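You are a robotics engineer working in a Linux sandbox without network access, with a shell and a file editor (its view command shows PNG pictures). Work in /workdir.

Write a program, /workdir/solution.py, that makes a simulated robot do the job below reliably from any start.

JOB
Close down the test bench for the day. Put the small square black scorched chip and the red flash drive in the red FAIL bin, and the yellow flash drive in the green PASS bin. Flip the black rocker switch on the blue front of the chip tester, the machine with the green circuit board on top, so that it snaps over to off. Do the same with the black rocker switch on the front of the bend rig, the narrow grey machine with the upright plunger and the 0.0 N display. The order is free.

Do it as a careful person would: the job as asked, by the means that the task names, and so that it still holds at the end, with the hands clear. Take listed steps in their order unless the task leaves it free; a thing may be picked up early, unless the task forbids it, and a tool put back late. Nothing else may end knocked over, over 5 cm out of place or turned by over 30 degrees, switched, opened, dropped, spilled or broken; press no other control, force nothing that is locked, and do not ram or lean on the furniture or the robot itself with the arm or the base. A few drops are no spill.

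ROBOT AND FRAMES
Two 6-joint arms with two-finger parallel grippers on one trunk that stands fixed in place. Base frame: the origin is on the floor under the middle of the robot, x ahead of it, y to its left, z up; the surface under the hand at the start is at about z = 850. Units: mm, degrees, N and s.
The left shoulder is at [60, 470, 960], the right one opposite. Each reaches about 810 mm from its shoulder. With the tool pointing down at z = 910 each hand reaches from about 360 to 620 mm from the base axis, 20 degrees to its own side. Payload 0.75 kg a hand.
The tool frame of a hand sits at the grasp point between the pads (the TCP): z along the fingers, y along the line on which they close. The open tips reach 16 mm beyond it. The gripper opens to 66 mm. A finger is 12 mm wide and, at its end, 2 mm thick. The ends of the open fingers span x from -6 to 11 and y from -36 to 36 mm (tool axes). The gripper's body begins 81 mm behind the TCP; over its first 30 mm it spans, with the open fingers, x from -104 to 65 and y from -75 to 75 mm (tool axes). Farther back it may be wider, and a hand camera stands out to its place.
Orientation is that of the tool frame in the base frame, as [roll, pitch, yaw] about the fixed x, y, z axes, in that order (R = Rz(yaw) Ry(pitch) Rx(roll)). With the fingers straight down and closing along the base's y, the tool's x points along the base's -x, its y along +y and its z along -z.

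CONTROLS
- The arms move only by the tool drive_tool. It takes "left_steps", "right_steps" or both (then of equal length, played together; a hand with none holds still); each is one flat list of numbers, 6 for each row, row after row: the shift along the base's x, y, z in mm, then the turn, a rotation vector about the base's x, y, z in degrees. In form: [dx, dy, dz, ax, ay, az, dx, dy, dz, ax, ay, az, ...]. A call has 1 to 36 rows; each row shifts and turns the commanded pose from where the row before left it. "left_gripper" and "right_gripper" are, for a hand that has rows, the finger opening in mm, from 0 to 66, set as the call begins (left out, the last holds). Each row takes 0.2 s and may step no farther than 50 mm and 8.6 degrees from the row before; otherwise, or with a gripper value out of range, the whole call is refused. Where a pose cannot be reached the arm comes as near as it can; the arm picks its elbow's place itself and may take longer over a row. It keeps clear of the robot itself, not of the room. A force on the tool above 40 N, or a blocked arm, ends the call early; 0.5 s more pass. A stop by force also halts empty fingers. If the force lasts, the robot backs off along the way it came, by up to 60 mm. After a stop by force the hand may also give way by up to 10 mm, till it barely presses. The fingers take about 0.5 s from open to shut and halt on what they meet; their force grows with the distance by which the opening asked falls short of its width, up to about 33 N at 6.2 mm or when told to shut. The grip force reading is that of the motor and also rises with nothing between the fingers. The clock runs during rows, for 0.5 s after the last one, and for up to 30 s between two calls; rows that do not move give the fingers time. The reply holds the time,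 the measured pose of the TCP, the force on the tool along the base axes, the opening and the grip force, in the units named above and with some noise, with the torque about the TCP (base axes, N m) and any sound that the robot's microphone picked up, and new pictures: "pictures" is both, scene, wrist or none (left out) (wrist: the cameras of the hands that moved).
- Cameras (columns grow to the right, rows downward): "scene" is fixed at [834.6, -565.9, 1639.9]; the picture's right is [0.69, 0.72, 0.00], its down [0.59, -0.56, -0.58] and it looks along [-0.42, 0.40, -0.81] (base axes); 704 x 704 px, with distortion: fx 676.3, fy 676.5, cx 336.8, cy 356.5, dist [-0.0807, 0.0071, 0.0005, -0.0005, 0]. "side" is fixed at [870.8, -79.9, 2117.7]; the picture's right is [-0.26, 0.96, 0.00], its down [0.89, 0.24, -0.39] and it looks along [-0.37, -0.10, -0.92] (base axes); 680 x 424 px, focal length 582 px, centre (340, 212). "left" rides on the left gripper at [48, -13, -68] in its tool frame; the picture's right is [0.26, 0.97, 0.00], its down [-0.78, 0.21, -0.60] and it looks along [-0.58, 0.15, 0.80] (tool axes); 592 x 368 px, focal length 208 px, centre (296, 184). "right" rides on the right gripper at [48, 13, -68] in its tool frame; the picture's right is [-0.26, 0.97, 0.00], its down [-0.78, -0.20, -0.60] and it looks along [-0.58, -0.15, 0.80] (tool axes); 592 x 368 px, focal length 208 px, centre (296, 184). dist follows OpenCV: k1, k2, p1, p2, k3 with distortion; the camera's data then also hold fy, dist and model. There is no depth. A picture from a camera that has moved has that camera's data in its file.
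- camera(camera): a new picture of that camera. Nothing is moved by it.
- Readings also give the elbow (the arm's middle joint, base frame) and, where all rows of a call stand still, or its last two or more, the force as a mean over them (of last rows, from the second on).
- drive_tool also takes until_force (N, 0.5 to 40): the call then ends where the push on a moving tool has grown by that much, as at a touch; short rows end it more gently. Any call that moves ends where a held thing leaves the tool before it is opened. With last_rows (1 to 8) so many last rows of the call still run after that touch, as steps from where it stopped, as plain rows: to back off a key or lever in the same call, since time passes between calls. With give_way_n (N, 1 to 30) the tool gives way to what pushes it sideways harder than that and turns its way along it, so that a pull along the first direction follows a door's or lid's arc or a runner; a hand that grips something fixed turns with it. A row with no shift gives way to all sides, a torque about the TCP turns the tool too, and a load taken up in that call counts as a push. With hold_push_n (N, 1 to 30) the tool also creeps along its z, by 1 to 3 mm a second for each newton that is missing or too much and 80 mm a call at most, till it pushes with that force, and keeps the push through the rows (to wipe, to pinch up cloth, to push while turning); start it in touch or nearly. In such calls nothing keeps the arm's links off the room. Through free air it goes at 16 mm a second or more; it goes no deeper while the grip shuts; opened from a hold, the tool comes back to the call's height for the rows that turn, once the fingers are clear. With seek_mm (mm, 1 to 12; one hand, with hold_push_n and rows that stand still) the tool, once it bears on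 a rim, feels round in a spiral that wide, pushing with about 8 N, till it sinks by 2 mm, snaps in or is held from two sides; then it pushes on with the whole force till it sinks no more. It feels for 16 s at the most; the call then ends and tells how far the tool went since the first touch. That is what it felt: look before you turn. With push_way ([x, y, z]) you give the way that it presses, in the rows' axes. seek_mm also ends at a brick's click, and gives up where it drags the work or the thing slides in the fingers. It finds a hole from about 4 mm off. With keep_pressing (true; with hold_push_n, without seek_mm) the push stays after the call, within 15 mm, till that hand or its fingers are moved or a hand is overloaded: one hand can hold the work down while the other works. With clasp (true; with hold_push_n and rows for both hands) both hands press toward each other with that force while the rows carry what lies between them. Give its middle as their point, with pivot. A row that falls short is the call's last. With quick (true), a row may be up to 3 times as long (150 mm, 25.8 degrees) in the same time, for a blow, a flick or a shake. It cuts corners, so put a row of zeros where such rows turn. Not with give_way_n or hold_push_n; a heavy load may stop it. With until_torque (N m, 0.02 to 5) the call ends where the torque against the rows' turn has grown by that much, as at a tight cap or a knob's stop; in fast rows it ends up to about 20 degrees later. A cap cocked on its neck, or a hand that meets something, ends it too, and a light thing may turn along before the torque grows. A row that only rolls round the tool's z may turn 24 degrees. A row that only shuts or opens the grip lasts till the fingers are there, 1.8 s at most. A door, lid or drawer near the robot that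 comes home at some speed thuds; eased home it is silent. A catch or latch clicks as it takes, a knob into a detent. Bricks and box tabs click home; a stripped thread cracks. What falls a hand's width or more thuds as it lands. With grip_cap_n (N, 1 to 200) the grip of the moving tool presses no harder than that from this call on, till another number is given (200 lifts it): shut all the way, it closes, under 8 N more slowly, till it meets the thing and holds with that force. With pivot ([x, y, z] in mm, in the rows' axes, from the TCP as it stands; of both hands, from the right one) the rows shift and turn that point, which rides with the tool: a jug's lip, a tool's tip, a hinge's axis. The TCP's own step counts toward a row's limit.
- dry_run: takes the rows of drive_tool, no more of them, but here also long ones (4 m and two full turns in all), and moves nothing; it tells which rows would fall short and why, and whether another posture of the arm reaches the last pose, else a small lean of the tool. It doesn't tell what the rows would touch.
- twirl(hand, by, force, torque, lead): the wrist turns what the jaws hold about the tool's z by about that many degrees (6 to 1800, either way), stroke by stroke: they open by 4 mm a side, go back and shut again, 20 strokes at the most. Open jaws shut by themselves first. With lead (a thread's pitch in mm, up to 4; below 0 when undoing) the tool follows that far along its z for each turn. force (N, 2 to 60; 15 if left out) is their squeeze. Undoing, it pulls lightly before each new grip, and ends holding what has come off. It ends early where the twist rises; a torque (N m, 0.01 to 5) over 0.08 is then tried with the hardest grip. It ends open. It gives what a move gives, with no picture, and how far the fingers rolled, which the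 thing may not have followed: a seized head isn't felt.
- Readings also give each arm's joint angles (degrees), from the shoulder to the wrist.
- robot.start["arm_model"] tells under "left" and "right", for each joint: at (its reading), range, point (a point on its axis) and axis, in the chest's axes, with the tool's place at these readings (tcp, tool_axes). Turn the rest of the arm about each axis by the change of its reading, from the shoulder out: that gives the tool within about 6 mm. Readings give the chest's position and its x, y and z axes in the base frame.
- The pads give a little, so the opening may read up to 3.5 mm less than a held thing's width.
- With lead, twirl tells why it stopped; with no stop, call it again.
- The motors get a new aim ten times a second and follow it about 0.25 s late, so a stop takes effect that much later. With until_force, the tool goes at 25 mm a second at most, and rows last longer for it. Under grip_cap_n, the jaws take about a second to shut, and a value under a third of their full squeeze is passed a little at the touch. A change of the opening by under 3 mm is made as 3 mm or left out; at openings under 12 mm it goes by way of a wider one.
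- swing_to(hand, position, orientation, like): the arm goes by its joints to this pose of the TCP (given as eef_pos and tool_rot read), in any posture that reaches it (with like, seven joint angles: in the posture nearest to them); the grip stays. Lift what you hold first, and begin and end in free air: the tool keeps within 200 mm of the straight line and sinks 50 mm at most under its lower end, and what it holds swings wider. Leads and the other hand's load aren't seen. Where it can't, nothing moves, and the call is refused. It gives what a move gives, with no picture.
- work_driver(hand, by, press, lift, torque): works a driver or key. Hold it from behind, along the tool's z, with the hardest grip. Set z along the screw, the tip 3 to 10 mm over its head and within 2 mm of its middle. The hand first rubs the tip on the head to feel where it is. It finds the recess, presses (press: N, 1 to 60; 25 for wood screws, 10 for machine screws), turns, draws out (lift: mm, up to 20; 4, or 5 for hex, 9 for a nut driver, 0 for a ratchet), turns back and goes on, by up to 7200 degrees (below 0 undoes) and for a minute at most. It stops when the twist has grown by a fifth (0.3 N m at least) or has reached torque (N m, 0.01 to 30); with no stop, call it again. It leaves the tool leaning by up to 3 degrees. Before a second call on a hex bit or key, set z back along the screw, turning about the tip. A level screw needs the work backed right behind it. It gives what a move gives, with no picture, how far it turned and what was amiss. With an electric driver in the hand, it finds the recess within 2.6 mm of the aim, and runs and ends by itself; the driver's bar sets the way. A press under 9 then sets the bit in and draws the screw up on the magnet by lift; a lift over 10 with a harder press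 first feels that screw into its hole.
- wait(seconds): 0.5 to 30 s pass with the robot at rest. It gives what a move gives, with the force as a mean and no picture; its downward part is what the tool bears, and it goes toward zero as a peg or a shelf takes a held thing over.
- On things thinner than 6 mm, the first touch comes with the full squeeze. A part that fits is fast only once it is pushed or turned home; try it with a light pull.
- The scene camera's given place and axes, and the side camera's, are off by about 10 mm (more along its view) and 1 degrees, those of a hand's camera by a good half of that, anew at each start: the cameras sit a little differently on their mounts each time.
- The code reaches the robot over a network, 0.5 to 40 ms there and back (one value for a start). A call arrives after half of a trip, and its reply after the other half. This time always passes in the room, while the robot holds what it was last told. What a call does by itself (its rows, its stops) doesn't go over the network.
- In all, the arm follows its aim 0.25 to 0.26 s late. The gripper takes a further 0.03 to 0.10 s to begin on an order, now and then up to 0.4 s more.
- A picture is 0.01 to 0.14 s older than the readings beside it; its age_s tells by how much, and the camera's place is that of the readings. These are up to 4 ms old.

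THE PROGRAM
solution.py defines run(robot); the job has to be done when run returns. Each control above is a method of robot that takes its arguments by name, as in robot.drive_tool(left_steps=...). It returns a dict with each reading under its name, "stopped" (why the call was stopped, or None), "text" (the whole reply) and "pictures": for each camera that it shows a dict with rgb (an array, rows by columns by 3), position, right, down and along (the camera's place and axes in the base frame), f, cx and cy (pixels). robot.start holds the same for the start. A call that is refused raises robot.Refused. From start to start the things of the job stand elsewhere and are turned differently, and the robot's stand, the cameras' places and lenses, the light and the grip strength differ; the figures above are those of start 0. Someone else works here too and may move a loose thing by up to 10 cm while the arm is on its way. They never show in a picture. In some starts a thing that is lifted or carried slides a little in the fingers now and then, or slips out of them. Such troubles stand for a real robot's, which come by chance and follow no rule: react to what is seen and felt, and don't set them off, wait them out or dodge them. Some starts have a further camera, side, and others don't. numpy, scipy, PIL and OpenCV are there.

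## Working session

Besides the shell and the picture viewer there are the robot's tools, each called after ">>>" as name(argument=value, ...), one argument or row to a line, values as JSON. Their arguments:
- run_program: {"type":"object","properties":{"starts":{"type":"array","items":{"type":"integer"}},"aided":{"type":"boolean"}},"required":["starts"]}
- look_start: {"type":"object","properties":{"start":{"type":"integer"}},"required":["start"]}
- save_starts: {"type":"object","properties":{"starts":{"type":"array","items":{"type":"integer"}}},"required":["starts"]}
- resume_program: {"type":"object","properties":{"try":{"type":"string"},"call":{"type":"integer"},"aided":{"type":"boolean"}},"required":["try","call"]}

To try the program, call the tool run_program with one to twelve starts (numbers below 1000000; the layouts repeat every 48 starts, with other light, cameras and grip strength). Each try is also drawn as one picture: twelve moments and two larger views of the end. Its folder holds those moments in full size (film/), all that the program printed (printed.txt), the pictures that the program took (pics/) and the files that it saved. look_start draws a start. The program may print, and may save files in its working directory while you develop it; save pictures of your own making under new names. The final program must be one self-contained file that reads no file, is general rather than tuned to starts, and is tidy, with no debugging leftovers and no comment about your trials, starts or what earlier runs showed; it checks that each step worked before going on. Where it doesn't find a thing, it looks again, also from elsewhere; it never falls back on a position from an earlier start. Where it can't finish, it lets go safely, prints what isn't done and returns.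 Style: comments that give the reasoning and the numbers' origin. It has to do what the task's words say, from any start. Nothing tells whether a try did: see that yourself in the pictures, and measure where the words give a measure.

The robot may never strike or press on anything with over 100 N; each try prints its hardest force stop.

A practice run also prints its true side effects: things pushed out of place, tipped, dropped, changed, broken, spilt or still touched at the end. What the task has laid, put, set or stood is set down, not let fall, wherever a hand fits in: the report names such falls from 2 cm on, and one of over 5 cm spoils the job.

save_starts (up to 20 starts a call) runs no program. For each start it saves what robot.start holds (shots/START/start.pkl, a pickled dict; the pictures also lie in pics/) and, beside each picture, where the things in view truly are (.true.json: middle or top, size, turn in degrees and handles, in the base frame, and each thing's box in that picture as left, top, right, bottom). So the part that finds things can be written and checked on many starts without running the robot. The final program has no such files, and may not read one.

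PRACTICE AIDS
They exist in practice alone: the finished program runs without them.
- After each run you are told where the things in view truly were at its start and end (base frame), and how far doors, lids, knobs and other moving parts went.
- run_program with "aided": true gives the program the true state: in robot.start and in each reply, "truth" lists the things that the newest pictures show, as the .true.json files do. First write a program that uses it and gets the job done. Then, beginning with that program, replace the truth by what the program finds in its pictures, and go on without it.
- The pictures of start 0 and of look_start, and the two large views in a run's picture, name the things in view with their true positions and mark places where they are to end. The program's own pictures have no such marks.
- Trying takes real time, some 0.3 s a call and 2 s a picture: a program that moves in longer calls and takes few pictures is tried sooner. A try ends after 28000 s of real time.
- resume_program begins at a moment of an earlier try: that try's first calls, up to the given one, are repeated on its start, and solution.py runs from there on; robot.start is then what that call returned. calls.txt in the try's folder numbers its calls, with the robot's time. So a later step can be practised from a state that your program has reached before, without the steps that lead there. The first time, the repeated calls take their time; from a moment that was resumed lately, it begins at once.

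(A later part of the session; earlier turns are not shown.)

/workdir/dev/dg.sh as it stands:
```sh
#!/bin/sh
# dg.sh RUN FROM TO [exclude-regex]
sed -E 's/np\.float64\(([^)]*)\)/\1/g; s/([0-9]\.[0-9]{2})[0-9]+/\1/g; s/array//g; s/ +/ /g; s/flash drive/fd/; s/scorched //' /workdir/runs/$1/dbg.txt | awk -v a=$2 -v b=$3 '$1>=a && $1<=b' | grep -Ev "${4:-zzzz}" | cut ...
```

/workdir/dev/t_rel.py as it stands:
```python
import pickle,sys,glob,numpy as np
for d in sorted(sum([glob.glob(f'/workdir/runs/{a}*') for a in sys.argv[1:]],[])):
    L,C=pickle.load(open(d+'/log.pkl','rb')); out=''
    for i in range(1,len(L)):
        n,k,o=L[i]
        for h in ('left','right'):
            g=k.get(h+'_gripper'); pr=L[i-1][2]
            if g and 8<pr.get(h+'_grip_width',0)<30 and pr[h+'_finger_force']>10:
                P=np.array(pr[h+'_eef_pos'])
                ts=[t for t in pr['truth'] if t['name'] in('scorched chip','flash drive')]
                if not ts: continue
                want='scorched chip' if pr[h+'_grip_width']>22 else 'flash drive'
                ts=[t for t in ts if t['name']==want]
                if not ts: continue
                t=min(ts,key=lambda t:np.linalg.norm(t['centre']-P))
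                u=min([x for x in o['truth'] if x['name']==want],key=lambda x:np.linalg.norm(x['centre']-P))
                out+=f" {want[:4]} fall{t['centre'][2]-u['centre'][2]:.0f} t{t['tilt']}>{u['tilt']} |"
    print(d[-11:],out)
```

>>> run_program(
  starts=[58,59,60,61,62,63,64,65,66,67,68,69],
  aided=true,
)

```text
start 58: the program ran to its end; ended at 237 s after 161 calls; force stops 0; side effects: none; picture: runs/034_start58/film.png
truly, at the start (base frame, mm): chip tester power switch middle [746.0, 363.0, 888.0], turned to 7.0 degrees (shut -7.0, open 7.0); bend rig power switch middle [735.0, 130.0, 883.0], turned to 7.0 degrees (shut -7.0, open 7.0); flash drive middle [352.0, 249.0, 855.0], turned 151.0 degrees; fail bin middle [420.0, 109.0, 875.0], turned 147.0 degrees; flash drive middle [586.0, 402.0, 855.0], turned -71.0 degrees; pass bin middle [456.0, 448.0, 875.0], turned -110.0 degrees; scorched chip middle [590.0, 313.0, 852.0], turned 10.0 degrees; solid-state drive middle [554.0, -451.0, 855.0], turned -4.0 degrees; solid-state drive middle [549.0, -556.0, 855.0], turned -3.0 degrees; solid-state drive middle [559.0, -346.0, 855.0], turned -1.0 degrees; drive copier mode dial middle [622.0, -541.0, 891.0], turned to -60.0 degrees (shut -60.0, open 60.0); antistatic foam pad middle [525.0, -675.0, 863.0]; drive copier start button middle [627.0, -606.0, 896.0], slid to -0.0 (shut 0.0, open 2.0); drive copier stop button middle [625.0, -647.0, 896.0], slid to -0.0 (shut 0.0, open 2.0); solvent dispenser middle [670.0, -337.0, 894.0], turned -93.0 degrees; cleanroom wiper middle [554.0, -186.0, 853.0], its own corners [[500.0, -133.0, 851.0], [497.0, -138.0, 851.0], [502.0, -140.0, 852.0], [509.0, -137.0, 854.0]], 30%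 lying open
truly, at the end (base frame, mm): chip tester power switch middle [746.0, 363.0, 888.0], turned to -7.0 degrees (shut -7.0, open 7.0); bend rig power switch middle [735.0, 130.0, 883.0], turned to -7.0 degrees (shut -7.0, open 7.0); flash drive middle [412.0, 109.0, 858.0], turned 152.0 degrees; fail bin middle [419.0, 107.0, 875.0], turned 148.0 degrees; flash drive middle [467.0, 447.0, 858.0], turned -12.0 degrees; pass bin middle [456.0, 448.0, 875.0], turned -110.0 degrees; scorched chip middle [425.0, 146.0, 855.0], turned -26.0 degrees; solid-state drive middle [554.0, -451.0, 855.0], turned -4.0 degrees; solid-state drive middle [549.0, -556.0, 855.0], turned -3.0 degrees; solid-state drive middle [559.0, -346.0, 855.0], turned -1.0 degrees; drive copier mode dial middle [622.0, -541.0, 891.0], turned to -60.0 degrees (shut -60.0, open 60.0); antistatic foam pad middle [525.0, -675.0, 863.0]; drive copier start button middle [627.0, -606.0, 896.0], slid to -0.0 (shut 0.0, open 2.0); drive copier stop button middle [625.0, -647.0, 896.0], slid to -0.0 (shut 0.0, open 2.0); solvent dispenser middle [670.0, -337.0, 894.0], turned -93.0 degrees; drive copier power switch middle [620.0, -720.0, 885.0], turned to 7.0 degrees (shut -7.0, open 7.0)
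truly, parts that move: chip tester power switch turns from -7 (shut) to 7 (open) degrees: 7 at the start, -7 to 7 on the way, -7 at the end; bend rig power switch turns from -7 (shut) to 7 (open) degrees: 7 at the start, -7 to 7 on the way, -7 at the end; drive copier mode dial turns from -60 (shut) to 60 (open) degrees: -60 at the start, -60 to -60 on the way, -60 at the end; drive copier start button slides from 0 (shut) to 2 (open) mm: -0 at the start, -0 to -0 on the way, -0 at the end; drive copier stop button slides from 0 (shut) to 2 (open) mm: -0 at the start, -0 to -0 on the way, -0 at the end; test bench drives drawer slides from 0 (shut) to 380 (open) mm: 0 at the start, 0 to 0 on the way, 0 at the end; bend rig zero button slides from 0 (shut) to 2 (open) mm: -0 at the start, -0 to -0 on the way, -0 at the end; chip tester start button slides from 0 (shut) to 2 (open) mm: -0 at the start, -0 to -0 on the way, -0 at the end
The bench is closed down.

start 59: the program ran to its end; ended at 247 s after 157 calls; force stops 0; side effects: none; picture: runs/034_start59/film.png
truly, at the start (base frame, mm): chip tester power switch middle [726.0, -189.0, 888.0], turned to 7.0 degrees (shut -7.0, open 7.0); bend rig power switch middle [746.0, -421.0, 883.0], turned to 7.0 degrees (shut -7.0, open 7.0); flash drive middle [442.0, -208.0, 855.0], turned 110.0 degrees; fail bin middle [456.0, -438.0, 875.0], turned 15.0 degrees; flash drive middle [449.0, -289.0, 855.0], turned 136.0 degrees; pass bin middle [482.0, -62.0, 875.0], turned -63.0 degrees; scorched chip middle [601.0, -281.0, 852.0], turned -159.0 degrees; test board middle [586.0, -400.0, 852.0], turned -82.0 degrees; flash module middle [578.0, -546.0, 851.0], turned -80.0 degrees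; flash module middle [633.0, -536.0, 851.0], turned -91.0 degrees; log book middle [621.0, 176.0, 874.0], turned -83.0 degrees; test board middle [691.0, -396.0, 852.0], turned -89.0 degrees; log book middle [621.0, 176.0, 858.0], turned -82.0 degrees; memory card middle [592.0, -645.0, 852.0], turned -75.0 degrees; bend rig zero button middle [745.0, -380.0, 894.0], slid to -0.0 (shut 0.0, open 2.0)
truly, at the end (base frame, mm): chip tester power switch middle [726.0, -189.0, 888.0], turned to -7.0 degrees (shut -7.0, open 7.0); bend rig power switch middle [746.0, -421.0, 883.0], turned to -7.0 degrees (shut -7.0, open 7.0); flash drive middle [465.0, -441.0, 858.0], turned -10.0 degrees; fail bin middle [457.0, -441.0, 875.0], turned 15.0 degrees; flash drive middle [469.0, -68.0, 858.0], turned 28.0 degrees; pass bin middle [482.0, -62.0, 875.0], turned -63.0 degrees; scorched chip middle [444.0, -406.0, 855.0], turned -169.0 degrees; flash module middle [578.0, -546.0, 851.0], turned -80.0 degrees; test board middle [586.0, -400.0, 852.0], turned -82.0 degrees; flash module middle [633.0, -536.0, 851.0], turned -91.0 degrees; memory card middle [592.0, -645.0, 852.0], turned -75.0 degrees; test board middle [691.0, -396.0, 852.0], turned -89.0 degrees; memory module middle [705.0, -555.0, 852.0], turned -83.0 degrees; bend rig zero button middle [745.0, -380.0, 894.0], slid to -0.0 (shut 0.0, open 2.0); cleanroom wiper middle [609.0, -759.0, 853.0], its own corners [[548.0, -714.0, 851.0], [547.0, -720.0, 851.0], [552.0, -721.0, 852.0], [558.0, -716.0, 854.0]], 30% lying open; log book middle [621.0, 176.0, 874.0], turned -83.0 degrees
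truly, parts that move: chip tester power switch turns from -7 (shut) to 7 (open) degrees: 7 at the start, -7 to 7 on the way, -7 at the end; bend rig power switch turns from -7 (shut) to 7 (open) degrees: 7 at the start, -7 to 7 on the way, -7 at the end; bend rig zero button slides from 0 (shut) to 2 (open) mm: -0 at the start, -0 to -0 on the way, -0 at the end; bend rig ram slides from 0 (shut) to 20 (open) mm: -0 at the start, -0 to -0 on the way, -0 at the end; chip tester start button slides from 0 (shut) to 2 (open) mm: -0 at the start, -0 to -0 on the way, -0 at the end; chip tester test dial turns from -30 (shut) to 30 (open) degrees: -30 at the start, -30 to -30 on the way, -30 at the end; desiccator door turns from 0 (shut) to 105 (open) degrees: 0 at the start, 0 to 0 on the way, 0 at the end; chip tester socket lid turns from 0 (shut) to 105 (open) degrees: -0 at the start, -0 to -0 on the way, -0 at the end
The bench is closed down.

start 60: the program ran to its end; ended at 278 s after 181 calls; force stops 0; side effects: none; picture: runs/034_start60/film.png
truly, at the start (base frame, mm): chip tester power switch middle [761.0, -222.0, 888.0], turned to 7.0 degrees (shut -7.0, open 7.0); bend rig power switch middle [787.0, -454.0, 883.0], turned to 7.0 degrees (shut -7.0, open 7.0); flash drive middle [399.0, -294.0, 855.0], turned 11.0 degrees; fail bin middle [443.0, -476.0, 875.0], turned -71.0 degrees; flash drive middle [513.0, -302.0, 855.0], turned 86.0 degrees; pass bin middle [359.0, -31.0, 875.0], turned 109.0 degrees; scorched chip middle [571.0, -293.0, 852.0], turned -116.0 degrees; test board middle [581.0, -442.0, 852.0], turned -81.0 degrees; flash module middle [578.0, -588.0, 851.0], turned -79.0 degrees; flash module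 middle [632.0, -577.0, 851.0], turned -90.0 degrees; log book middle [648.0, 140.0, 874.0], turned -82.0 degrees; test bench drives drawer middle [395.0, -241.0, 667.0], slid to 0.0 (shut 0.0, open 380.0); log book middle [647.0, 140.0, 858.0], turned -81.0 degrees; test board middle [686.0, -435.0, 852.0], turned -88.0 degrees; memory card middle [594.0, -687.0, 852.0], turned -74.0 degrees
truly, at the end (base frame, mm): chip tester power switch middle [761.0, -222.0, 888.0], turned to -7.0 degrees (shut -7.0, open 7.0); bend rig power switch middle [787.0, -454.0, 883.0], turned to -7.0 degrees (shut -7.0, open 7.0); flash drive middle [423.0, -494.0, 858.0], turned -68.0 degrees; fail bin middle [439.0, -476.0, 875.0], turned -70.0 degrees; flash drive middle [362.0, -24.0, 858.0], turned 86.0 degrees; pass bin middle [359.0, -31.0, 875.0], turned 109.0 degrees; scorched chip middle [440.0, -474.0, 855.0], turned -158.0 degrees; test board middle [581.0, -442.0, 852.0], turned -81.0 degrees; flash module middle [578.0, -588.0, 851.0], turned -79.0 degrees; flash module middle [632.0, -577.0, 851.0], turned -90.0 degrees; memory card middle [594.0, -687.0, 852.0], turned -74.0 degrees; test board middle [686.0, -435.0, 852.0], turned -88.0 degrees; memory module middle [704.0, -594.0, 852.0], turned -82.0 degrees; plastic tweezers middle [704.0, -277.0, 854.0], turned -76.0 degrees
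truly, parts that move: chip tester power switch turns from -7 (shut) to 7 (open) degrees: 7 at the start, -7 to 7 on the way, -7 at the end; bend rig power switch turns from -7 (shut) to 7 (open) degrees: 7 at the start, -7 to 7 on the way, -7 at the end; test bench drives drawer slides from 0 (shut) to 380 (open) mm: 0 at the start, 0 to 0 on the way, 0 at the end; bend rig zero button slides from 0 (shut) to 2 (open) mm: -0 at the start, -0 to -0 on the way, -0 at the end; chip tester start button slides from 0 (shut) to 2 (open) mm: -0 at the start, -0 to -0 on the way, -0 at the end; bend rig ram slides from 0 (shut) to 20 (open) mm: -0 at the start, -0 to -0 on the way, -0 at the end; chip tester test dial turns from -30 (shut) to 30 (open) degrees: -30 at the start, -30 to -30 on the way, -30 at the end; test bench modules drawer slides from 0 (shut) to 380 (open) mm: 0 at the start, 0 to 0 on the way, 0 at the end
Setback: the right hand had no room to take the scorched chip.
The bench is closed down.

start 61: the program ran to its end; ended at 251 s after 157 calls; force stops 0; side effects: none; picture: runs/034_start61/film.png
truly, at the start (base frame, mm): chip tester power switch middle [722.0, 405.0, 888.0], turned to 7.0 degrees (shut -7.0, open 7.0); bend rig power switch middle [731.0, 173.0, 883.0], turned to 7.0 degrees (shut -7.0, open 7.0); flash drive middle [361.0, 252.0, 855.0], turned -162.0 degrees; fail bin middle [391.0, 27.0, 875.0], turned 74.0 degrees; flash drive middle [546.0, 390.0, 855.0], turned 144.0 degrees; pass bin middle [344.0, 607.0, 875.0], turned -82.0 degrees; scorched chip middle [587.0, 333.0, 852.0], turned -134.0 degrees; flash module middle [564.0, 56.0, 851.0], turned -83.0 degrees; memory card middle [573.0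, -44.0, 852.0], turned -78.0 degrees; flash module middle [619.0, 63.0, 851.0], turned -94.0 degrees; cleanroom wiper middle [579.0, -159.0, 853.0], its own corners [[520.0, -111.0, 851.0], [518.0, -116.0, 851.0], [523.0, -118.0, 852.0], [530.0, -113.0, 854.0]], 30% lying open; test board middle [578.0, 202.0, 852.0], turned -85.0 degrees; memory module middle [690.0, 41.0, 852.0], turned -86.0 degrees
truly, at the end (base frame, mm): chip tester power switch middle [722.0, 405.0, 888.0], turned to -6.9 degrees (shut -7.0, open 7.0); bend rig power switch middle [731.0, 173.0, 883.0], turned to -7.0 degrees (shut -7.0, open 7.0); flash drive middle [377.0, 37.0, 858.0], turned 96.0 degrees; fail bin middle [391.0, 27.0, 875.0], turned 74.0 degrees; flash drive middle [342.0, 599.0, 858.0], turned -110.0 degrees; pass bin middle [344.0, 607.0, 875.0], turned -82.0 degrees; scorched chip middle [422.0, 12.0, 855.0], turned 157.0 degrees; solid-state drive middle [619.0, -422.0, 855.0], turned 1.0 degrees; solid-state drive middle [623.0, -527.0, 855.0], turned 2.0 degrees; antistatic foam pad middle [593.0, -648.0, 863.0]; solid-state drive middle [614.0, -317.0, 855.0], turned 4.0 degrees; drive copier mode dial middle [678.0, -507.0, 891.0], turned to -60.0 degrees (shut -60.0, open 60.0); drive copier start button middle [689.0, -571.0, 896.0], slid to -0.0 (shut 0.0, open 2.0); drive copier stop button middle [690.0, -612.0, 896.0], slid to -0.0 (shut 0.0, open 2.0); chip tester test dial middle [711.0, 515.0, 894.0], turned to -30.0 degrees (shut -30.0, open 30.0); chip tester start button middle [722.0, 449.0, 899.0], slid to -0.0 (shut 0.0, open 2.0)
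truly, parts that move: chip tester power switch turns from -7 (shut) to 7 (open) degrees: 7 at the start, -6.9 to 7 on the way, -6.9 at the end; bend rig power switch turns from -7 (shut) to 7 (open) degrees: 7 at the start, -7 to 7 on the way, -7 at the end; test bench drives drawer slides from 0 (shut) to 380 (open) mm: 0 at the start, 0 to 0 on the way, 0 at the end; chip tester test dial turns from -30 (shut) to 30 (open) degrees: -30 at the start, -30 to -30 on the way, -30 at the end; chip tester start button slides from 0 (shut) to 2 (open) mm: -0 at the start, -0 to -0 on the way, -0 at the end; drive copier stop button slides from 0 (shut) to 2 (open) mm: -0 at the start, -0 to -0 on the way, -0 at the end; bend rig zero button slides from 0 (shut) to 2 (open) mm: -0 at the start, -0 to -0 on the way, -0 at the end; bend rig ram slides from 0 (shut) to 20 (open) mm: -0 at the start, -0 to -0 on the way, -0 at the end
The bench is closed down.

start 62: the program ran to its end; ended at 250 s after 164 calls; force stops 3, the hardest at 40 N; side effects: none; picture: runs/034_start62/film.png
truly, at the start (base frame, mm): chip tester power switch middle [705.0, 467.0, 888.0], turned to 7.0 degrees (shut -7.0, open 7.0); bend rig power switch middle [727.0, 235.0, 883.0], turned to 7.0 degrees (shut -7.0, open 7.0); flash drive middle [331.0, 301.0, 855.0], turned 4.0 degrees; fail bin middle [381.0, 117.0, 875.0], turned 6.0 degrees; flash drive middle [444.0, 311.0, 855.0], turned 147.0 degrees; pass bin middle [265.0, 611.0, 875.0], turned -67.0 degrees; scorched chip middle [515.0, 393.0, 852.0], turned 120.0 degrees; flash module middle [531.0, 107.0, 851.0], turned -80.0 degrees; memory card middle [545.0, 8.0, 852.0], turned -75.0 degrees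; test board middle [537.0, 253.0, 852.0], turned -82.0 degrees; flash module middle [585.0, 117.0, 851.0], turned -91.0 degrees; cleanroom wiper middle [591.0, -103.0, 853.0], its own corners [[530.0, -58.0, 851.0], [529.0, -64.0, 851.0], [534.0, -65.0, 852.0], [540.0, -61.0, 854.0]], 30% lying open; test board middle [642.0, 258.0, 852.0], turned -89.0 degrees; plastic tweezers middle [663.0, 416.0, 854.0], turned -77.0 degrees; memory module middle [657.0, 99.0, 852.0], turned -83.0 degrees; chip tester start button middle [704.0, 511.0, 899.0], slid to -0.0 (shut 0.0, open 2.0)
truly, at the end (base frame, mm): chip tester power switch middle [705.0, 467.0, 888.0], turned to -7.0 degrees (shut -7.0, open 7.0); bend rig power switch middle [727.0, 235.0, 883.0], turned to -7.0 degrees (shut -7.0, open 7.0); flash drive middle [389.0, 118.0, 858.0], turned 14.0 degrees; fail bin middle [381.0, 115.0, 875.0], turned 6.0 degrees; flash drive middle [264.0, 605.0, 858.0], turned -85.0 degrees; pass bin middle [265.0, 611.0, 875.0], turned -67.0 degrees; scorched chip middle [383.0, 152.0, 855.0], turned 91.0 degrees; solid-state drive middle [619.0, -472.0, 855.0], turned 5.0 degrees; solid-state drive middle [609.0, -368.0, 855.0], turned 4.0 degrees; test board middle [537.0, 253.0, 852.0], turned -82.0 degrees; antistatic foam pad middle [630.0, -592.0, 863.0]; plastic tweezers middle [663.0, 416.0, 854.0], turned -77.0 degrees; solid-state drive middle [600.0, -263.0, 855.0], turned 7.0 degrees; chip tester start button middle [704.0, 511.0, 899.0], slid to -0.0 (shut 0.0, open 2.0); chip tester test dial middle [689.0, 576.0, 894.0], turned to -30.0 degrees (shut -30.0, open 30.0); test bench drives drawer middle [339.0, 456.0, 667.0], slid to 0.0 (shut 0.0, open 380.0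)
truly, parts that move: chip tester power switch turns from -7 (shut) to 7 (open) degrees: 7 at the start, -7 to 7 on the way, -7 at the end; bend rig power switch turns from -7 (shut) to 7 (open) degrees: 7 at the start, -7 to 7 on the way, -7 at the end; chip tester start button slides from 0 (shut) to 2 (open) mm: -0 at the start, -0 to -0 on the way, -0 at the end; chip tester test dial turns from -30 (shut) to 30 (open) degrees: -30 at the start, -30 to -30 on the way, -30 at the end; drive copier start button slides from 0 (shut) to 2 (open) mm: -0 at the start, -0 to -0 on the way, -0 at the end; bend rig zero button slides from 0 (shut) to 2 (open) mm: -0 at the start, -0 to -0 on the way, -0 at the end; bend rig ram slides from 0 (shut) to 20 (open) mm: -0 at the start, -0 to -0 on the way, -0 at the end; drive copier mode dial turns from -60 (shut) to 60 (open) degrees: -60 at the start, -60 to -60 on the way, -60 at the end
Setback: the right arm was stopped.
Setback: the right arm was stopped.
Setback: the right arm was stopped.
The bench is closed down.

start 63: the program ran to its end; ended at 254 s after 163 calls; force stops 0; side effects: none; picture: runs/034_start63/film.png
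truly, at the start (base frame, mm): chip tester power switch middle [740.0, -159.0, 888.0], turned to 7.0 degrees (shut -7.0, open 7.0); bend rig power switch middle [764.0, -391.0, 883.0], turned to 7.0 degrees (shut -7.0, open 7.0); flash drive middle [444.0, -228.0, 855.0], turned 11.0 degrees; fail bin middle [405.0, -475.0, 875.0], turned -99.0 degrees; flash drive middle [523.0, -255.0, 855.0], turned 68.0 degrees; pass bin middle [542.0, -114.0, 875.0], turned -67.0 degrees; scorched chip middle [617.0, -241.0, 852.0], turned 99.0 degrees; test board middle [596.0, -372.0, 852.0], turned -81.0 degrees; flash module middle [591.0, -518.0, 851.0], turned -79.0 degrees; flash module middle [645.0, -508.0, 851.0], turned -90.0 degrees; memory card middle [606.0, -617.0, 852.0], turned -74.0 degrees; test board middle [701.0, -366.0, 852.0], turned -88.0 degrees; log book middle [631.0, 205.0, 874.0], turned -82.0 degrees; log book middle [630.0, 205.0, 858.0], turned -82.0 degrees; memory module middle [717.0, -526.0, 852.0], turned -82.0 degrees; bend rig zero button middle [761.0, -349.0, 894.0], slid to -0.0 (shut 0.0, open 2.0)
truly, at the end (base frame, mm): chip tester power switch middle [740.0, -159.0, 888.0], turned to -7.0 degrees (shut -7.0, open 7.0); bend rig power switch middle [764.0, -391.0, 883.0], turned to -7.0 degrees (shut -7.0, open 7.0); flash drive middle [391.0, -478.0, 858.0], turned -76.0 degrees; fail bin middle [401.0, -475.0, 875.0], turned -99.0 degrees; flash drive middle [538.0, -112.0, 858.0], turned 113.0 degrees; pass bin middle [539.0, -116.0, 875.0], turned -67.0 degrees; scorched chip middle [432.0, -459.0, 855.0], turned 56.0 degrees; flash module middle [591.0, -518.0, 851.0], turned -79.0 degrees; test board middle [596.0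, -372.0, 852.0], turned -81.0 degrees; flash module middle [645.0, -508.0, 851.0], turned -90.0 degrees; memory card middle [606.0, -617.0, 852.0], turned -74.0 degrees; test board middle [701.0, -366.0, 852.0], turned -88.0 degrees; log book middle [631.0, 205.0, 874.0], turned -82.0 degrees; memory module middle [717.0, -526.0, 852.0], turned -82.0 degrees; log book middle [630.0, 205.0, 858.0], turned -82.0 degrees; cleanroom wiper middle [631.0, -731.0, 853.0], its own corners [[570.0, -686.0, 851.0], [569.0, -692.0, 851.0], [574.0, -693.0, 852.0], [580.0, -688.0, 854.0]], 30% lying open
truly, parts that move: chip tester power switch turns from -7 (shut) to 7 (open) degrees: 7 at the start, -7 to 7 on the way, -7 at the end; bend rig power switch turns from -7 (shut) to 7 (open) degrees: 7 at the start, -7 to 7 on the way, -7 at the end; bend rig zero button slides from 0 (shut) to 2 (open) mm: -0 at the start, -0 to -0 on the way, -0 at the end; bend rig ram slides from 0 (shut) to 20 (open) mm: -0 at the start, -0 to -0 on the way, -0 at the end; chip tester start button slides from 0 (shut) to 2 (open) mm: -0 at the start, -0 to -0 on the way, -0 at the end; chip tester test dial turns from -30 (shut) to 30 (open) degrees: -30 at the start, -30 to -30 on the way, -30 at the end; chip tester socket lid turns from 0 (shut) to 105 (open) degrees: -0 at the start, -0 to -0 on the way, -0 at the end
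Setback: the scorched chip seems to have moved.
The bench is closed down.

start 64: the program ran to its end; ended at 255 s after 164 calls; force stops 0; side effects: none; picture: runs/034_start64/film.png
truly, at the start (base frame, mm): chip tester power switch middle [761.0, -154.0, 888.0], turned to 7.0 degrees (shut -7.0, open 7.0); bend rig power switch middle [737.0, -386.0, 883.0], turned to 7.0 degrees (shut -7.0, open 7.0); flash drive middle [357.0, -200.0, 855.0], turned -83.0 degrees; fail bin middle [368.0, -339.0, 875.0], turned -122.0 degrees; flash drive middle [613.0, -164.0, 855.0], turned 17.0 degrees; pass bin middle [423.0, -18.0, 875.0], turned 134.0 degrees; scorched chip middle [604.0, -219.0, 852.0], turned -29.0 degrees; flash module middle [554.0, -477.0, 851.0], turned -91.0 degrees; test board middle [589.0, -335.0, 852.0], turned -93.0 degrees; test bench drives drawer middle [399.0, -94.0, 667.0], slid to 0.0 (shut 0.0, open 380.0); flash module middle [609.0, -478.0, 851.0], turned -102.0 degrees; memory card middle [548.0, -577.0, 852.0], turned -86.0 degrees; test board middle [693.0, -351.0, 852.0], turned -100.0 degrees; memory module middle [676.0, -510.0, 852.0], turned -94.0 degrees; bend rig zero button middle [744.0, -345.0, 894.0], slid to -0.0 (shut 0.0, open 2.0)
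truly, at the end (base frame, mm): chip tester power switch middle [761.0, -154.0, 888.0], turned to -6.9 degrees (shut -7.0, open 7.0); bend rig power switch middle [737.0, -386.0, 883.0], turned to -7.0 degrees (shut -7.0, open 7.0); flash drive middle [349.0, -337.0, 858.0], turned -126.0 degrees; fail bin middle [361.0, -338.0, 875.0], turned -123.0 degrees; flash drive middle [429.0, -25.0, 858.0], turned 1.0 degrees; pass bin middle [423.0, -18.0, 875.0], turned 134.0 degrees; scorched chip middle [402.0, -345.0, 855.0], turned -41.0 degrees; flash module middle [554.0, -477.0, 851.0], turned -91.0 degrees; memory card middle [548.0, -577.0, 852.0], turned -86.0 degrees; flash module middle [609.0, -478.0, 851.0], turned -102.0 degrees; test board middle [589.0, -335.0, 852.0], turned -93.0 degrees; cleanroom wiper middle [539.0, -692.0, 853.0], its own corners [[487.0, -636.0, 851.0], [485.0, -641.0, 851.0], [490.0, -643.0, 852.0], [497.0, -640.0, 854.0]], 30% lying open; memory module middle [676.0, -510.0, 852.0], turned -94.0 degrees; test board middle [693.0, -351.0, 852.0], turned -100.0 degrees; bend rig zero button middle [744.0, -345.0, 894.0], slid to -0.0 (shut 0.0, open 2.0); desiccator door middle [744.0, -675.0, 1114.0], turned to 0.0 degrees (shut 0.0, open 105.0)
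truly, parts that move: chip tester power switch turns from -7 (shut) to 7 (open) degrees: 7 at the start, -6.9 to 7 on the way, -6.9 at the end; bend rig power switch turns from -7 (shut) to 7 (open) degrees: 7 at the start, -7 to 7 on the way, -7 at the end; test bench drives drawer slides from 0 (shut) to 380 (open) mm: 0 at the start, 0 to 0 on the way, 0 at the end; bend rig zero button slides from 0 (shut) to 2 (open) mm: -0 at the start, -0 to -0 on the way, -0 at the end; desiccator door turns from 0 (shut) to 105 (open) degrees: 0 at the start, 0 to 0 on the way, 0 at the end; bend rig ram slides from 0 (shut) to 20 (open) mm: -0 at the start, -0 to -0 on the way, -0 at the end; chip tester start button slides from 0 (shut) to 2 (open) mm: -0 at the start, -0 to -0 on the way, -0 at the end; chip tester test dial turns from -30 (shut) to 30 (open) degrees: -30 at the start, -30 to -30 on the way, -30 at the end
Setback: the yellow flash drive seems to have moved.
The bench is closed down.

start 65: the program ran to its end; ended at 343 s after 224 calls; force stops 0; side effects: none; picture: runs/034_start65/film.png
truly, at the start (base frame, mm): chip tester power switch middle [711.0, -146.0, 888.0], turned to 7.0 degrees (shut -7.0, open 7.0); bend rig power switch middle [721.0, -379.0, 883.0], turned to 7.0 degrees (shut -7.0, open 7.0); flash drive middle [292.0, -126.0, 855.0], turned 27.0 degrees; fail bin middle [344.0, -436.0, 875.0], turned -80.0 degrees; flash drive middle [506.0, -153.0, 855.0], turned -152.0 degrees; pass bin middle [311.0, -6.0, 875.0], turned -77.0 degrees; scorched chip middle [585.0, -219.0, 852.0], turned 100.0 degrees; flash module middle [546.0, -497.0, 851.0], turned -82.0 degrees; test board middle [560.0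, -351.0, 852.0], turned -84.0 degrees; memory card middle [556.0, -596.0, 852.0], turned -77.0 degrees; flash module middle [601.0, -489.0, 851.0], turned -93.0 degrees; memory module middle [672.0, -511.0, 852.0], turned -85.0 degrees; test board middle [665.0, -351.0, 852.0], turned -91.0 degrees; cleanroom wiper middle [570.0, -711.0, 853.0], its own corners [[511.0, -663.0, 851.0], [509.0, -669.0, 851.0], [514.0, -670.0, 852.0], [521.0, -666.0, 854.0]], 30% lying open; chip tester test dial middle [700.0, -37.0, 894.0], turned to -30.0 degrees (shut -30.0, open 30.0); log book middle [623.0, 223.0, 874.0], turned -86.0 degrees
truly, at the end (base frame, mm): chip tester power switch middle [711.0, -146.0, 888.0], turned to -7.0 degrees (shut -7.0, open 7.0); bend rig power switch middle [721.0, -379.0, 883.0], turned to -7.0 degrees (shut -7.0, open 7.0); flash drive middle [350.0, -439.0, 858.0], turned -16.0 degrees; fail bin middle [335.0, -438.0, 875.0], turned -80.0 degrees; flash drive middle [308.0, -12.0, 858.0], turned -105.0 degrees; pass bin middle [311.0, -6.0, 875.0], turned -77.0 degrees; scorched chip middle [372.0, -418.0, 855.0], turned -83.0 degrees; flash module middle [546.0, -497.0, 851.0], turned -82.0 degrees; memory card middle [556.0, -596.0, 852.0], turned -77.0 degrees; test board middle [560.0, -351.0, 852.0], turned -84.0 degrees; flash module middle [601.0, -489.0, 851.0], turned -93.0 degrees; cleanroom wiper middle [570.0, -711.0, 853.0], its own corners [[511.0, -663.0, 851.0], [509.0, -669.0, 851.0], [514.0, -670.0, 852.0], [521.0, -666.0, 854.0]], 30% lying open; memory module middle [672.0, -511.0, 852.0], turned -85.0 degrees; test board middle [665.0, -351.0, 852.0], turned -91.0 degrees; log book middle [623.0, 223.0, 874.0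], turned -86.0 degrees; log book middle [622.0, 223.0, 858.0], turned -85.0 degrees
truly, parts that move: chip tester power switch turns from -7 (shut) to 7 (open) degrees: 7 at the start, -7 to 7 on the way, -7 at the end; bend rig power switch turns from -7 (shut) to 7 (open) degrees: 7 at the start, -7 to 7 on the way, -7 at the end; chip tester test dial turns from -30 (shut) to 30 (open) degrees: -30 at the start, -30 to -30 on the way, -30 at the end; bend rig zero button slides from 0 (shut) to 2 (open) mm: -0 at the start, -0 to -0 on the way, -0 at the end; bend rig ram slides from 0 (shut) to 20 (open) mm: -0 at the start, -0 to -0 on the way, -0 at the end; chip tester start button slides from 0 (shut) to 2 (open) mm: -0 at the start, -0 to -0 on the way, -0 at the end; desiccator door turns from 0 (shut) to 105 (open) degrees: 0 at the start, 0 to 0 on the way, 0 at the end; chip tester socket lid turns from 0 (shut) to 105 (open) degrees: -0 at the start, -0 to -0 on the way, -0 at the end
Setback: the scorched chip left the fingers.
Setback: the right hand had no room to take the scorched chip.
Setback: the red flash drive left the fingers.
The bench is closed down.

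start 66: the program ran to its end; ended at 268 s after 168 calls; force stops 0; side effects: none; picture: runs/034_start66/film.png
truly, at the start (base frame, mm): chip tester power switch middle [723.0, -253.0, 888.0], turned to 7.0 degrees (shut -7.0, open 7.0); bend rig power switch middle [708.0, -485.0, 883.0], turned to 7.0 degrees (shut -7.0, open 7.0); flash drive middle [253.0, -354.0, 855.0], turned 8.0 degrees; fail bin middle [334.0, -558.0, 875.0], turned 73.0 degrees; flash drive middle [460.0, -293.0, 855.0], turned 179.0 degrees; pass bin middle [318.0, -112.0, 875.0], turned -77.0 degrees; scorched chip middle [558.0, -322.0, 852.0], turned -30.0 degrees; test board middle [523.0, -447.0, 852.0], turned -91.0 degrees; flash module middle [493.0, -591.0, 851.0], turned -89.0 degrees; flash module middle [548.0, -589.0, 851.0], turned -100.0 degrees; test board middle [627.0, -459.0, 852.0], turned -98.0 degrees; plastic tweezers middle [673.0, -307.0, 854.0], turned -86.0 degrees; bend rig zero button middle [712.0, -444.0, 894.0], slid to -0.0 (shut 0.0, open 2.0); memory card middle [491.0, -691.0, 852.0], turned -84.0 degrees; memory module middle [616.0, -619.0, 852.0], turned -92.0 degrees; test bench drives drawer middle [359.0, -206.0, 667.0], slid to 0.0 (shut 0.0, open 380.0)
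truly, at the end (base frame, mm): chip tester power switch middle [723.0, -253.0, 888.0], turned to -7.0 degrees (shut -7.0, open 7.0); bend rig power switch middle [708.0, -485.0, 883.0], turned to -7.0 degrees (shut -7.0, open 7.0); flash drive middle [311.0, -559.0, 858.0], turned -108.0 degrees; fail bin middle [326.0, -555.0, 875.0], turned 73.0 degrees; flash drive middle [318.0, -120.0, 858.0], turned -82.0 degrees; pass bin middle [318.0, -112.0, 875.0], turned -77.0 degrees; scorched chip middle [360.0, -572.0, 855.0], turned -18.0 degrees; test board middle [523.0, -447.0, 852.0], turned -91.0 degrees; flash module middle [493.0, -591.0, 851.0], turned -89.0 degrees; flash module middle [548.0, -589.0, 851.0], turned -100.0 degrees; memory card middle [491.0, -691.0, 852.0], turned -84.0 degrees; test board middle [627.0, -459.0, 852.0], turned -98.0 degrees; memory module middle [616.0, -619.0, 852.0], turned -92.0 degrees; bend rig zero button middle [712.0, -444.0, 894.0], slid to -0.0 (shut 0.0, open 2.0); plastic tweezers middle [673.0, -307.0, 854.0], turned -86.0 degrees; cleanroom wiper middle [520.0, -798.0, 853.0], its own corners [[467.0, -744.0, 851.0], [465.0, -749.0, 851.0], [470.0, -751.0, 852.0], [477.0, -748.0, 854.0]], 30% lying open
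truly, parts that move: chip tester power switch turns from -7 (shut) to 7 (open) degrees: 7 at the start, -7 to 7 on the way, -7 at the end; bend rig power switch turns from -7 (shut) to 7 (open) degrees: 7 at the start, -7 to 7 on the way, -7 at the end; bend rig zero button slides from 0 (shut) to 2 (open) mm: -0 at the start, -0 to -0 on the way, -0 at the end; test bench drives drawer slides from 0 (shut) to 380 (open) mm: 0 at the start, 0 to 0 on the way, 0 at the end; chip tester start button slides from 0 (shut) to 2 (open) mm: -0 at the start, -0 to -0 on the way, -0 at the end; bend rig ram slides from 0 (shut) to 20 (open) mm: -0 at the start, -0 to -0 on the way, -0 at the end; chip tester test dial turns from -30 (shut) to 30 (open) degrees: -30 at the start, -30 to -30 on the way, -30 at the end; chip tester socket lid turns from 0 (shut) to 105 (open) degrees: -0 at the start, -0 to -0 on the way, -0 at the end
Setback: the scorched chip seems to have moved.
The bench is closed down.

start 67: the program ran to its end; ended at 239 s after 154 calls; force stops 0; side effects: none; picture: runs/034_start67/film.png
truly, at the start (base frame, mm): chip tester power switch middle [750.0, -149.0, 888.0], turned to 7.0 degrees (shut -7.0, open 7.0); bend rig power switch middle [776.0, -381.0, 883.0], turned to 7.0 degrees (shut -7.0, open 7.0); flash drive middle [367.0, -232.0, 855.0], turned -84.0 degrees; fail bin middle [353.0, -413.0, 875.0], turned 172.0 degrees; flash drive middle [538.0, -170.0, 855.0], turned 35.0 degrees; pass bin middle [474.0, -20.0, 875.0], turned -156.0 degrees; scorched chip middle [594.0, -254.0, 852.0], turned -108.0 degrees; test board middle [609.0, -364.0, 852.0], turned -81.0 degrees; test bench drives drawer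 middle [383.0, -168.0, 667.0], slid to 0.0 (shut 0.0, open 380.0); flash module middle [605.0, -510.0, 851.0], turned -79.0 degrees; flash module middle [659.0, -499.0, 851.0], turned -90.0 degrees; memory card middle [621.0, -609.0, 852.0], turned -74.0 degrees; log book middle [637.0, 213.0, 874.0], turned -82.0 degrees; log book middle [636.0, 214.0, 858.0], turned -81.0 degrees
truly, at the end (base frame, mm): chip tester power switch middle [750.0, -149.0, 888.0], turned to -7.0 degrees (shut -7.0, open 7.0); bend rig power switch middle [776.0, -381.0, 883.0], turned to -7.0 degrees (shut -7.0, open 7.0); flash drive middle [346.0, -413.0, 858.0], turned 175.0 degrees; fail bin middle [352.0, -413.0, 875.0], turned 172.0 degrees; flash drive middle [483.0, -27.0, 858.0], turned 46.0 degrees; pass bin middle [474.0, -20.0, 875.0], turned -156.0 degrees; scorched chip middle [351.0, -377.0, 855.0], turned -101.0 degrees; flash module middle [605.0, -510.0, 851.0], turned -79.0 degrees; test board middle [609.0, -364.0, 852.0], turned -81.0 degrees; memory card middle [621.0, -609.0, 852.0], turned -74.0 degrees; flash module middle [659.0, -499.0, 851.0], turned -90.0 degrees; log book middle [637.0, 213.0, 874.0], turned -82.0 degrees; log book middle [636.0, 214.0, 858.0], turned -81.0 degrees; test board middle [714.0, -357.0, 852.0], turned -88.0 degrees
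truly, parts that move: chip tester power switch turns from -7 (shut) to 7 (open) degrees: 7 at the start, -7 to 7 on the way, -7 at the end; bend rig power switch turns from -7 (shut) to 7 (open) degrees: 7 at the start, -7 to 7 on the way, -7 at the end; test bench drives drawer slides from 0 (shut) to 380 (open) mm: 0 at the start, 0 to 0 on the way, 0 at the end; bend rig zero button slides from 0 (shut) to 2 (open) mm: -0 at the start, -0 to -0 on the way, -0 at the end; bend rig ram slides from 0 (shut) to 20 (open) mm: -0 at the start, -0 to -0 on the way, -0 at the end; chip tester start button slides from 0 (shut) to 2 (open) mm: -0 at the start, -0 to -0 on the way, -0 at the end; chip tester test dial turns from -30 (shut) to 30 (open) degrees: -30 at the start, -30 to -30 on the way, -30 at the end; chip tester socket lid turns from 0 (shut) to 105 (open) degrees: -0 at the start, -0 to -0 on the way, -0 at the end
The bench is closed down.

start 68: the program ran to its end; ended at 265 s after 167 calls; force stops 0; side effects: none; picture: runs/034_start68/film.png
truly, at the start (base frame, mm): chip tester power switch middle [743.0, 486.0, 888.0], turned to 7.0 degrees (shut -7.0, open 7.0); bend rig power switch middle [766.0, 254.0, 883.0], turned to 7.0 degrees (shut -7.0, open 7.0); flash drive middle [407.0, 367.0, 855.0], turned -130.0 degrees; fail bin middle [436.0, 125.0, 875.0], turned 156.0 degrees; flash drive middle [476.0, 406.0, 855.0], turned -158.0 degrees; pass bin middle [403.0, 712.0, 875.0], turned 67.0 degrees; scorched chip middle [541.0, 385.0, 852.0], turned -117.0 degrees; memory card middle [568.0, 24.0, 852.0], turned -74.0 degrees; flash module middle [553.0, 123.0, 851.0], turned -79.0 degrees; test board middle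 [559.0, 269.0, 852.0], turned -81.0 degrees; test bench drives drawer middle [376.0, 472.0, 667.0], slid to 0.0 (shut 0.0, open 380.0); flash module middle [608.0, 133.0, 851.0], turned -90.0 degrees; cleanroom wiper middle [632.0, -86.0, 853.0], its own corners [[571.0, -41.0, 851.0], [569.0, -47.0, 851.0], [574.0, -48.0, 852.0], [581.0, -43.0, 854.0]], 30% lying open; plastic tweezers middle [684.0, 432.0, 854.0], turned -76.0 degrees; test board middle [664.0, 274.0, 852.0], turned -88.0 degrees; chip tester start button middle [741.0, 529.0, 899.0], slid to -0.0 (shut 0.0, open 2.0)
truly, at the end (base frame, mm): chip tester power switch middle [743.0, 486.0, 888.0], turned to -7.0 degrees (shut -7.0, open 7.0); bend rig power switch middle [766.0, 254.0, 883.0], turned to -7.0 degrees (shut -7.0, open 7.0); flash drive middle [426.0, 113.0, 858.0], turned -178.0 degrees; fail bin middle [436.0, 125.0, 875.0], turned 156.0 degrees; flash drive middle [400.0, 707.0, 858.0], turned -113.0 degrees; pass bin middle [403.0, 712.0, 875.0], turned 67.0 degrees; scorched chip middle [453.0, 155.0, 855.0], turned -114.0 degrees; test board middle [559.0, 269.0, 852.0], turned -81.0 degrees; solid-state drive middle [645.0, -456.0, 855.0], turned 6.0 degrees; solid-state drive middle [635.0, -351.0, 855.0], turned 5.0 degrees; antistatic foam pad middle [674.0, -574.0, 863.0]; plastic tweezers middle [684.0, 432.0, 854.0], turned -76.0 degrees; solid-state drive middle [625.0, -247.0, 855.0], turned 8.0 degrees; test board middle [664.0, 274.0, 852.0], turned -88.0 degrees; chip tester start button middle [741.0, 529.0, 899.0], slid to -0.0 (shut 0.0, open 2.0); chip tester test dial middle [726.0, 595.0, 894.0], turned to -30.0 degrees (shut -30.0, open 30.0)
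truly, parts that move: chip tester power switch turns from -7 (shut) to 7 (open) degrees: 7 at the start, -7 to 7 on the way, -7 at the end; bend rig power switch turns from -7 (shut) to 7 (open) degrees: 7 at the start, -7 to 7 on the way, -7 at the end; test bench drives drawer slides from 0 (shut) to 380 (open) mm: 0 at the start, 0 to 0 on the way, 0 at the end; chip tester start button slides from 0 (shut) to 2 (open) mm: -0 at the start, -0 to -0 on the way, -0 at the end; bend rig zero button slides from 0 (shut) to 2 (open) mm: -0 at the start, -0 to -0 on the way, -0 at the end; chip tester test dial turns from -30 (shut) to 30 (open) degrees: -30 at the start, -30 to -30 on the way, -30 at the end; bend rig ram slides from 0 (shut) to 20 (open) mm: -0 at the start, -0 to -0 on the way, -0 at the end; drive copier mode dial turns from -60 (shut) to 60 (open) degrees: -60 at the start, -60 to -60 on the way, -60 at the end
Setback: the red flash drive seems to have moved.
The bench is closed down.

start 69: the program ran to its end; ended at 245 s after 155 calls; force stops 0; side effects: none; picture: runs/034_start69/film.png
truly, at the start (base frame, mm): chip tester power switch middle [728.0, -202.0, 888.0], turned to 7.0 degrees (shut -7.0, open 7.0); bend rig power switch middle [708.0, -434.0, 883.0], turned to 7.0 degrees (shut -7.0, open 7.0); flash drive middle [315.0, -263.0, 855.0], turned 134.0 degrees; fail bin middle [341.0, -518.0, 875.0], turned 115.0 degrees; flash drive middle [524.0, -230.0, 855.0], turned -159.0 degrees; pass bin middle [518.0, 21.0, 875.0], turned -107.0 degrees; scorched chip middle [573.0, -258.0, 852.0], turned -38.0 degrees; test board middle [549.0, -385.0, 852.0], turned -92.0 degrees; flash module middle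 [516.0, -528.0, 851.0], turned -90.0 degrees; test bench drives drawer middle [365.0, -149.0, 667.0], slid to 0.0 (shut 0.0, open 380.0); flash module middle [572.0, -527.0, 851.0], turned -101.0 degrees; test board middle [653.0, -399.0, 852.0], turned -99.0 degrees; memory card middle [513.0, -628.0, 852.0], turned -85.0 degrees; bend rig zero button middle [714.0, -393.0, 894.0], slid to -0.0 (shut 0.0, open 2.0); memory module middle [639.0, -558.0, 852.0], turned -93.0 degrees
truly, at the end (base frame, mm): chip tester power switch middle [728.0, -202.0, 888.0], turned to -7.0 degrees (shut -7.0, open 7.0); bend rig power switch middle [708.0, -434.0, 883.0], turned to -7.0 degrees (shut -7.0, open 7.0); flash drive middle [323.0, -516.0, 858.0], turned 110.0 degrees; fail bin middle [337.0, -518.0, 875.0], turned 115.0 degrees; flash drive middle [489.0, 25.0, 858.0], turned -133.0 degrees; pass bin middle [518.0, 21.0, 875.0], turned -107.0 degrees; scorched chip middle [364.0, -496.0, 855.0], turned -65.0 degrees; flash module middle [516.0, -528.0, 851.0], turned -90.0 degrees; test board middle [549.0, -385.0, 852.0], turned -92.0 degrees; memory card middle [513.0, -628.0, 852.0], turned -85.0 degrees; flash module middle [572.0, -527.0, 851.0], turned -101.0 degrees; memory module middle [639.0, -558.0, 852.0], turned -93.0 degrees; test board middle [653.0, -399.0, 852.0], turned -99.0 degrees; cleanroom wiper middle [515.0, -744.0, 853.0], its own corners [[463.0, -688.0, 851.0], [460.0, -694.0, 851.0], [465.0, -696.0, 852.0], [472.0, -693.0, 854.0]], 30% lying open; bend rig zero button middle [714.0, -393.0, 894.0], slid to -0.0 (shut 0.0, open 2.0)
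truly, parts that move: chip tester power switch turns from -7 (shut) to 7 (open) degrees: 7 at the start, -7 to 7 on the way, -7 at the end; bend rig power switch turns from -7 (shut) to 7 (open) degrees: 7 at the start, -7 to 7 on the way, -7 at the end; test bench drives drawer slides from 0 (shut) to 380 (open) mm: 0 at the start, 0 to 0 on the way, 0 at the end; bend rig zero button slides from 0 (shut) to 2 (open) mm: -0 at the start, -0 to -0 on the way, -0 at the end; bend rig ram slides from 0 (shut) to 20 (open) mm: -0 at the start, -0 to -0 on the way, -0 at the end; chip tester start button slides from 0 (shut) to 2 (open) mm: -0 at the start, -0 to -0 on the way, -0 at the end; chip tester test dial turns from -30 (shut) to 30 (open) degrees: -30 at the start, -30 to -30 on the way, -30 at the end; desiccator door turns from 0 (shut) to 105 (open) degrees: 0 at the start, 0 to 0 on the way, 0 at the end
The bench is closed down.
```

```bash
cd /workdir/dev; python3 t_rel.py 034; sh dg.sh 034_start62 0 30 'see |panel|choice|close' | cut -c1-150; echo; sh dg.sh 034_start65 22 150 'see |panel|choice|close'; echo;  sh dg.sh 034_start60 20 80 'see |panel|close'
```

```text
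034_start58  scor fall2 t3>0 | scor fall13 t15>0 | flas fall3 t0>0 | flas fall9 t15>0 |
034_start59  scor fall4 t15>0 | scor fall12 t15>0 | flas fall0 t0>0 | flas fall7 t10>0 |
034_start60  scor fall4 t2>0 | scor fall13 t17>0 | flas fall2 t0>0 | flas fall2 t0>0 |
034_start61  scor fall4 t2>0 | scor fall15 t16>0 | flas fall2 t1>0 | flas fall2 t0>0 |
034_start62  scor fall3 t2>0 | scor fall14 t15>0 | flas fall3 t2>0 | flas fall1 t1>0 |
034_start63  scor fall2 t7>0 | scor fall8 t11>0 | flas fall2 t0>0 | flas fall4 t15>0 |
034_start64  scor fall4 t7>0 | scor fall13 t16>0 | flas fall1 t0>0 | flas fall9 t16>0 |
034_start65  scor fall4 t3>0 | scor fall13 t15>0 | flas fall19 t26>4 | flas fall3 t5>0 |
034_start66  scor fall2 t9>0 | scor fall13 t19>0 | flas fall3 t1>0 | flas fall3 t0>0 |
034_start67  scor fall1 t4>0 | scor fall13 t13>0 | flas fall1 t1>0 | flas fall4 t9>0 |
034_start68  scor fall2 t2>0 | scor fall16 t14>0 | flas fall4 t0>0 | flas fall1 t1>0 |
034_start69  scor fall1 t4>0 | scor fall11 t15>0 | flas fall2 t1>0 | flas fall11 t25>0 |
2 !!! stopped in row 2 (right hand): the force on the tool passed its limit at 40 N (the readings are from after the stop); the commanded pose is now 
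2 >>> Setback: the right arm was stopped.
3 !!! stopped in row 1 (right hand): the force on the tool passed its limit at 40 N (the readings are from after the stop); the commanded pose is now 
3 >>> Setback: the right arm was stopped.
4 !!! stopped in row 1 (right hand): the force on the tool passed its limit at 40 N (the readings are from after the stop); the commanded pose is now 
4 >>> Setback: the right arm was stopped.
7 locate red fd [(([325.3, 310. ]), 0.66), (([325. , 293.5]), 0.75)]
7 locate yellow fd [(([448. , 315.4]), 0.76), (([448.9, 301.9]), 0.81)]
7 locate FAIL bin [(([380.5, 127.5]), 0.91), (([382.5, 111.5]), 0.96)]
7 locate chip [(([513.2, 399.8]), 0.88), (([513.2, 387.2]), 0.81)]
23 cal left 8 [ 52.7 -11.2 -75.7] [ 0. 0.6 -0.1 2. -0. 1.1] 453
27 grasp 3.29 [518.9 401.5 866. ] 51.0 [ -8.5 28.1 87.7 0. 64.2 -39.5]

24 grasp 8.62 [ 596.4 -215.6 867.1] 51.0 [26.3 48.6 50.9 -3. 70.9 17.1]
35 landed -2.60
37 width 25.9
37 rest yellow fd (7.47, ([ 523.1, -146.6, 866.7]), 43.0)
41 drive [-1.7 -0.5] [-1.5 -0.5 -0. ] 0.53 [-2.7 2.3 49.5]
43 !!! stopped in row 6 (right hand): the held thing left the tool; the commanded pose is now the measured one None
43 landed 11.32
44 >>> Setback: the chip left the fingers.
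49 locate chip [(([ 518.6, -173.4]), 0.62), (([ 527.6, -176.4]), 0.7)]
53 slide [ -0. -60.] 52.23 [ 532.9 -170.8 869.8] [29.8 44.4 58.1 7.2 73.6 -5. ]
59 slid [ -5.2 -40.9 -5.4] [18.7, 19.7, 9.0]
60 >>> Setback: the right hand had no room to take the chip.
65 grasp 61.85 [ 529.7 -171.5 867.1] 51.0 [ 36. 48.6 50.9 -10. 82. 99.5]
75 landed -2.32
77 width 25.9
77 rest yellow fd (80.68, ([ 522.4, -146.4, 866.7]), 43.0)
81 drive [-1.7 0.4] [-1.6 0.4 -0. ] 0.5 [-1. 1.2 37. ]
86 landed 2.35
86 off [-0. 1.7 11. ]
95 down [-0.1 1. -2.8]
96 width 25.9
96 release 45.15 [ 382.4 -413.2 875.9] [ 3.3 -1.9 132.7 18.8 36.4 -109.3]
101 landed -0.80
110 grasp 26.00 [ 296.4 -128.5 869.5] 43.0 [ 53.4 15.7 107.8 5.3 49. 23.4]
120 landed -2.36
122 width 18.3
122 release 20.24 [ 334.2 -436. 876.1] [ 7.1 -3.4 132. 0. 51.4 -59.7]
125 !!! stopped in row 9 (right hand): the held thing left the tool; the commanded pose is now the measured one thud
126 >>> Setback: the red fd left the fingers.
129 locate red fd [(([ 347.8, -344.6]), 0.74), (([ 262. , -408.5]), 0.54)]
133 grasp 67.27 [ 361.1 -337.5 865.4] 43.0 [ 31.5 22.9 102.8 -13. 81.9 -21.5]
143 landed -1.66
145 width 17.9
145 release 61.20 [ 347.5 -435.7 888.3] [ 6.8 -2.7 128.2 0. 54.4 0. ]
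150 landed 1.63

20 cal right 8 [ 46.9 17.3 -65.9] [ 0. 0.3 -0. 2.9 0.6 -1.3] 671
24 grasp 3.84 [ 569.7 -283.6 866. ] 51.0 [20.1 43.9 59.5 0. 76.7 46.1]
39 landed -2.53
41 width 25.8
41 rest yellow fd (6.45, ([ 510.6, -296.8, 866.1]), 43.0)
45 drive [-2.3 0.4] [-2.3 0.4 -0. ] 0.63 [ 2.2 2.5 56.3]
50 landed 2.76
50 off [-0.3 0.2 11.2]
56 down [-0.7 0.2 -2.4]
57 width 25.5
57 release 37.77 [ 469.1 -446.3 874.7] [ 0.9 11.3 114.4 7.8 40.4 64.8]
62 landed -1.64
67 choice right 10.01 (11.25, 1000.0)
71 grasp 1.41 [ 391.3 -286.8 866. ] 43.0 [ 28.9 14.3 110.3 0. 55.4 16.9]
```

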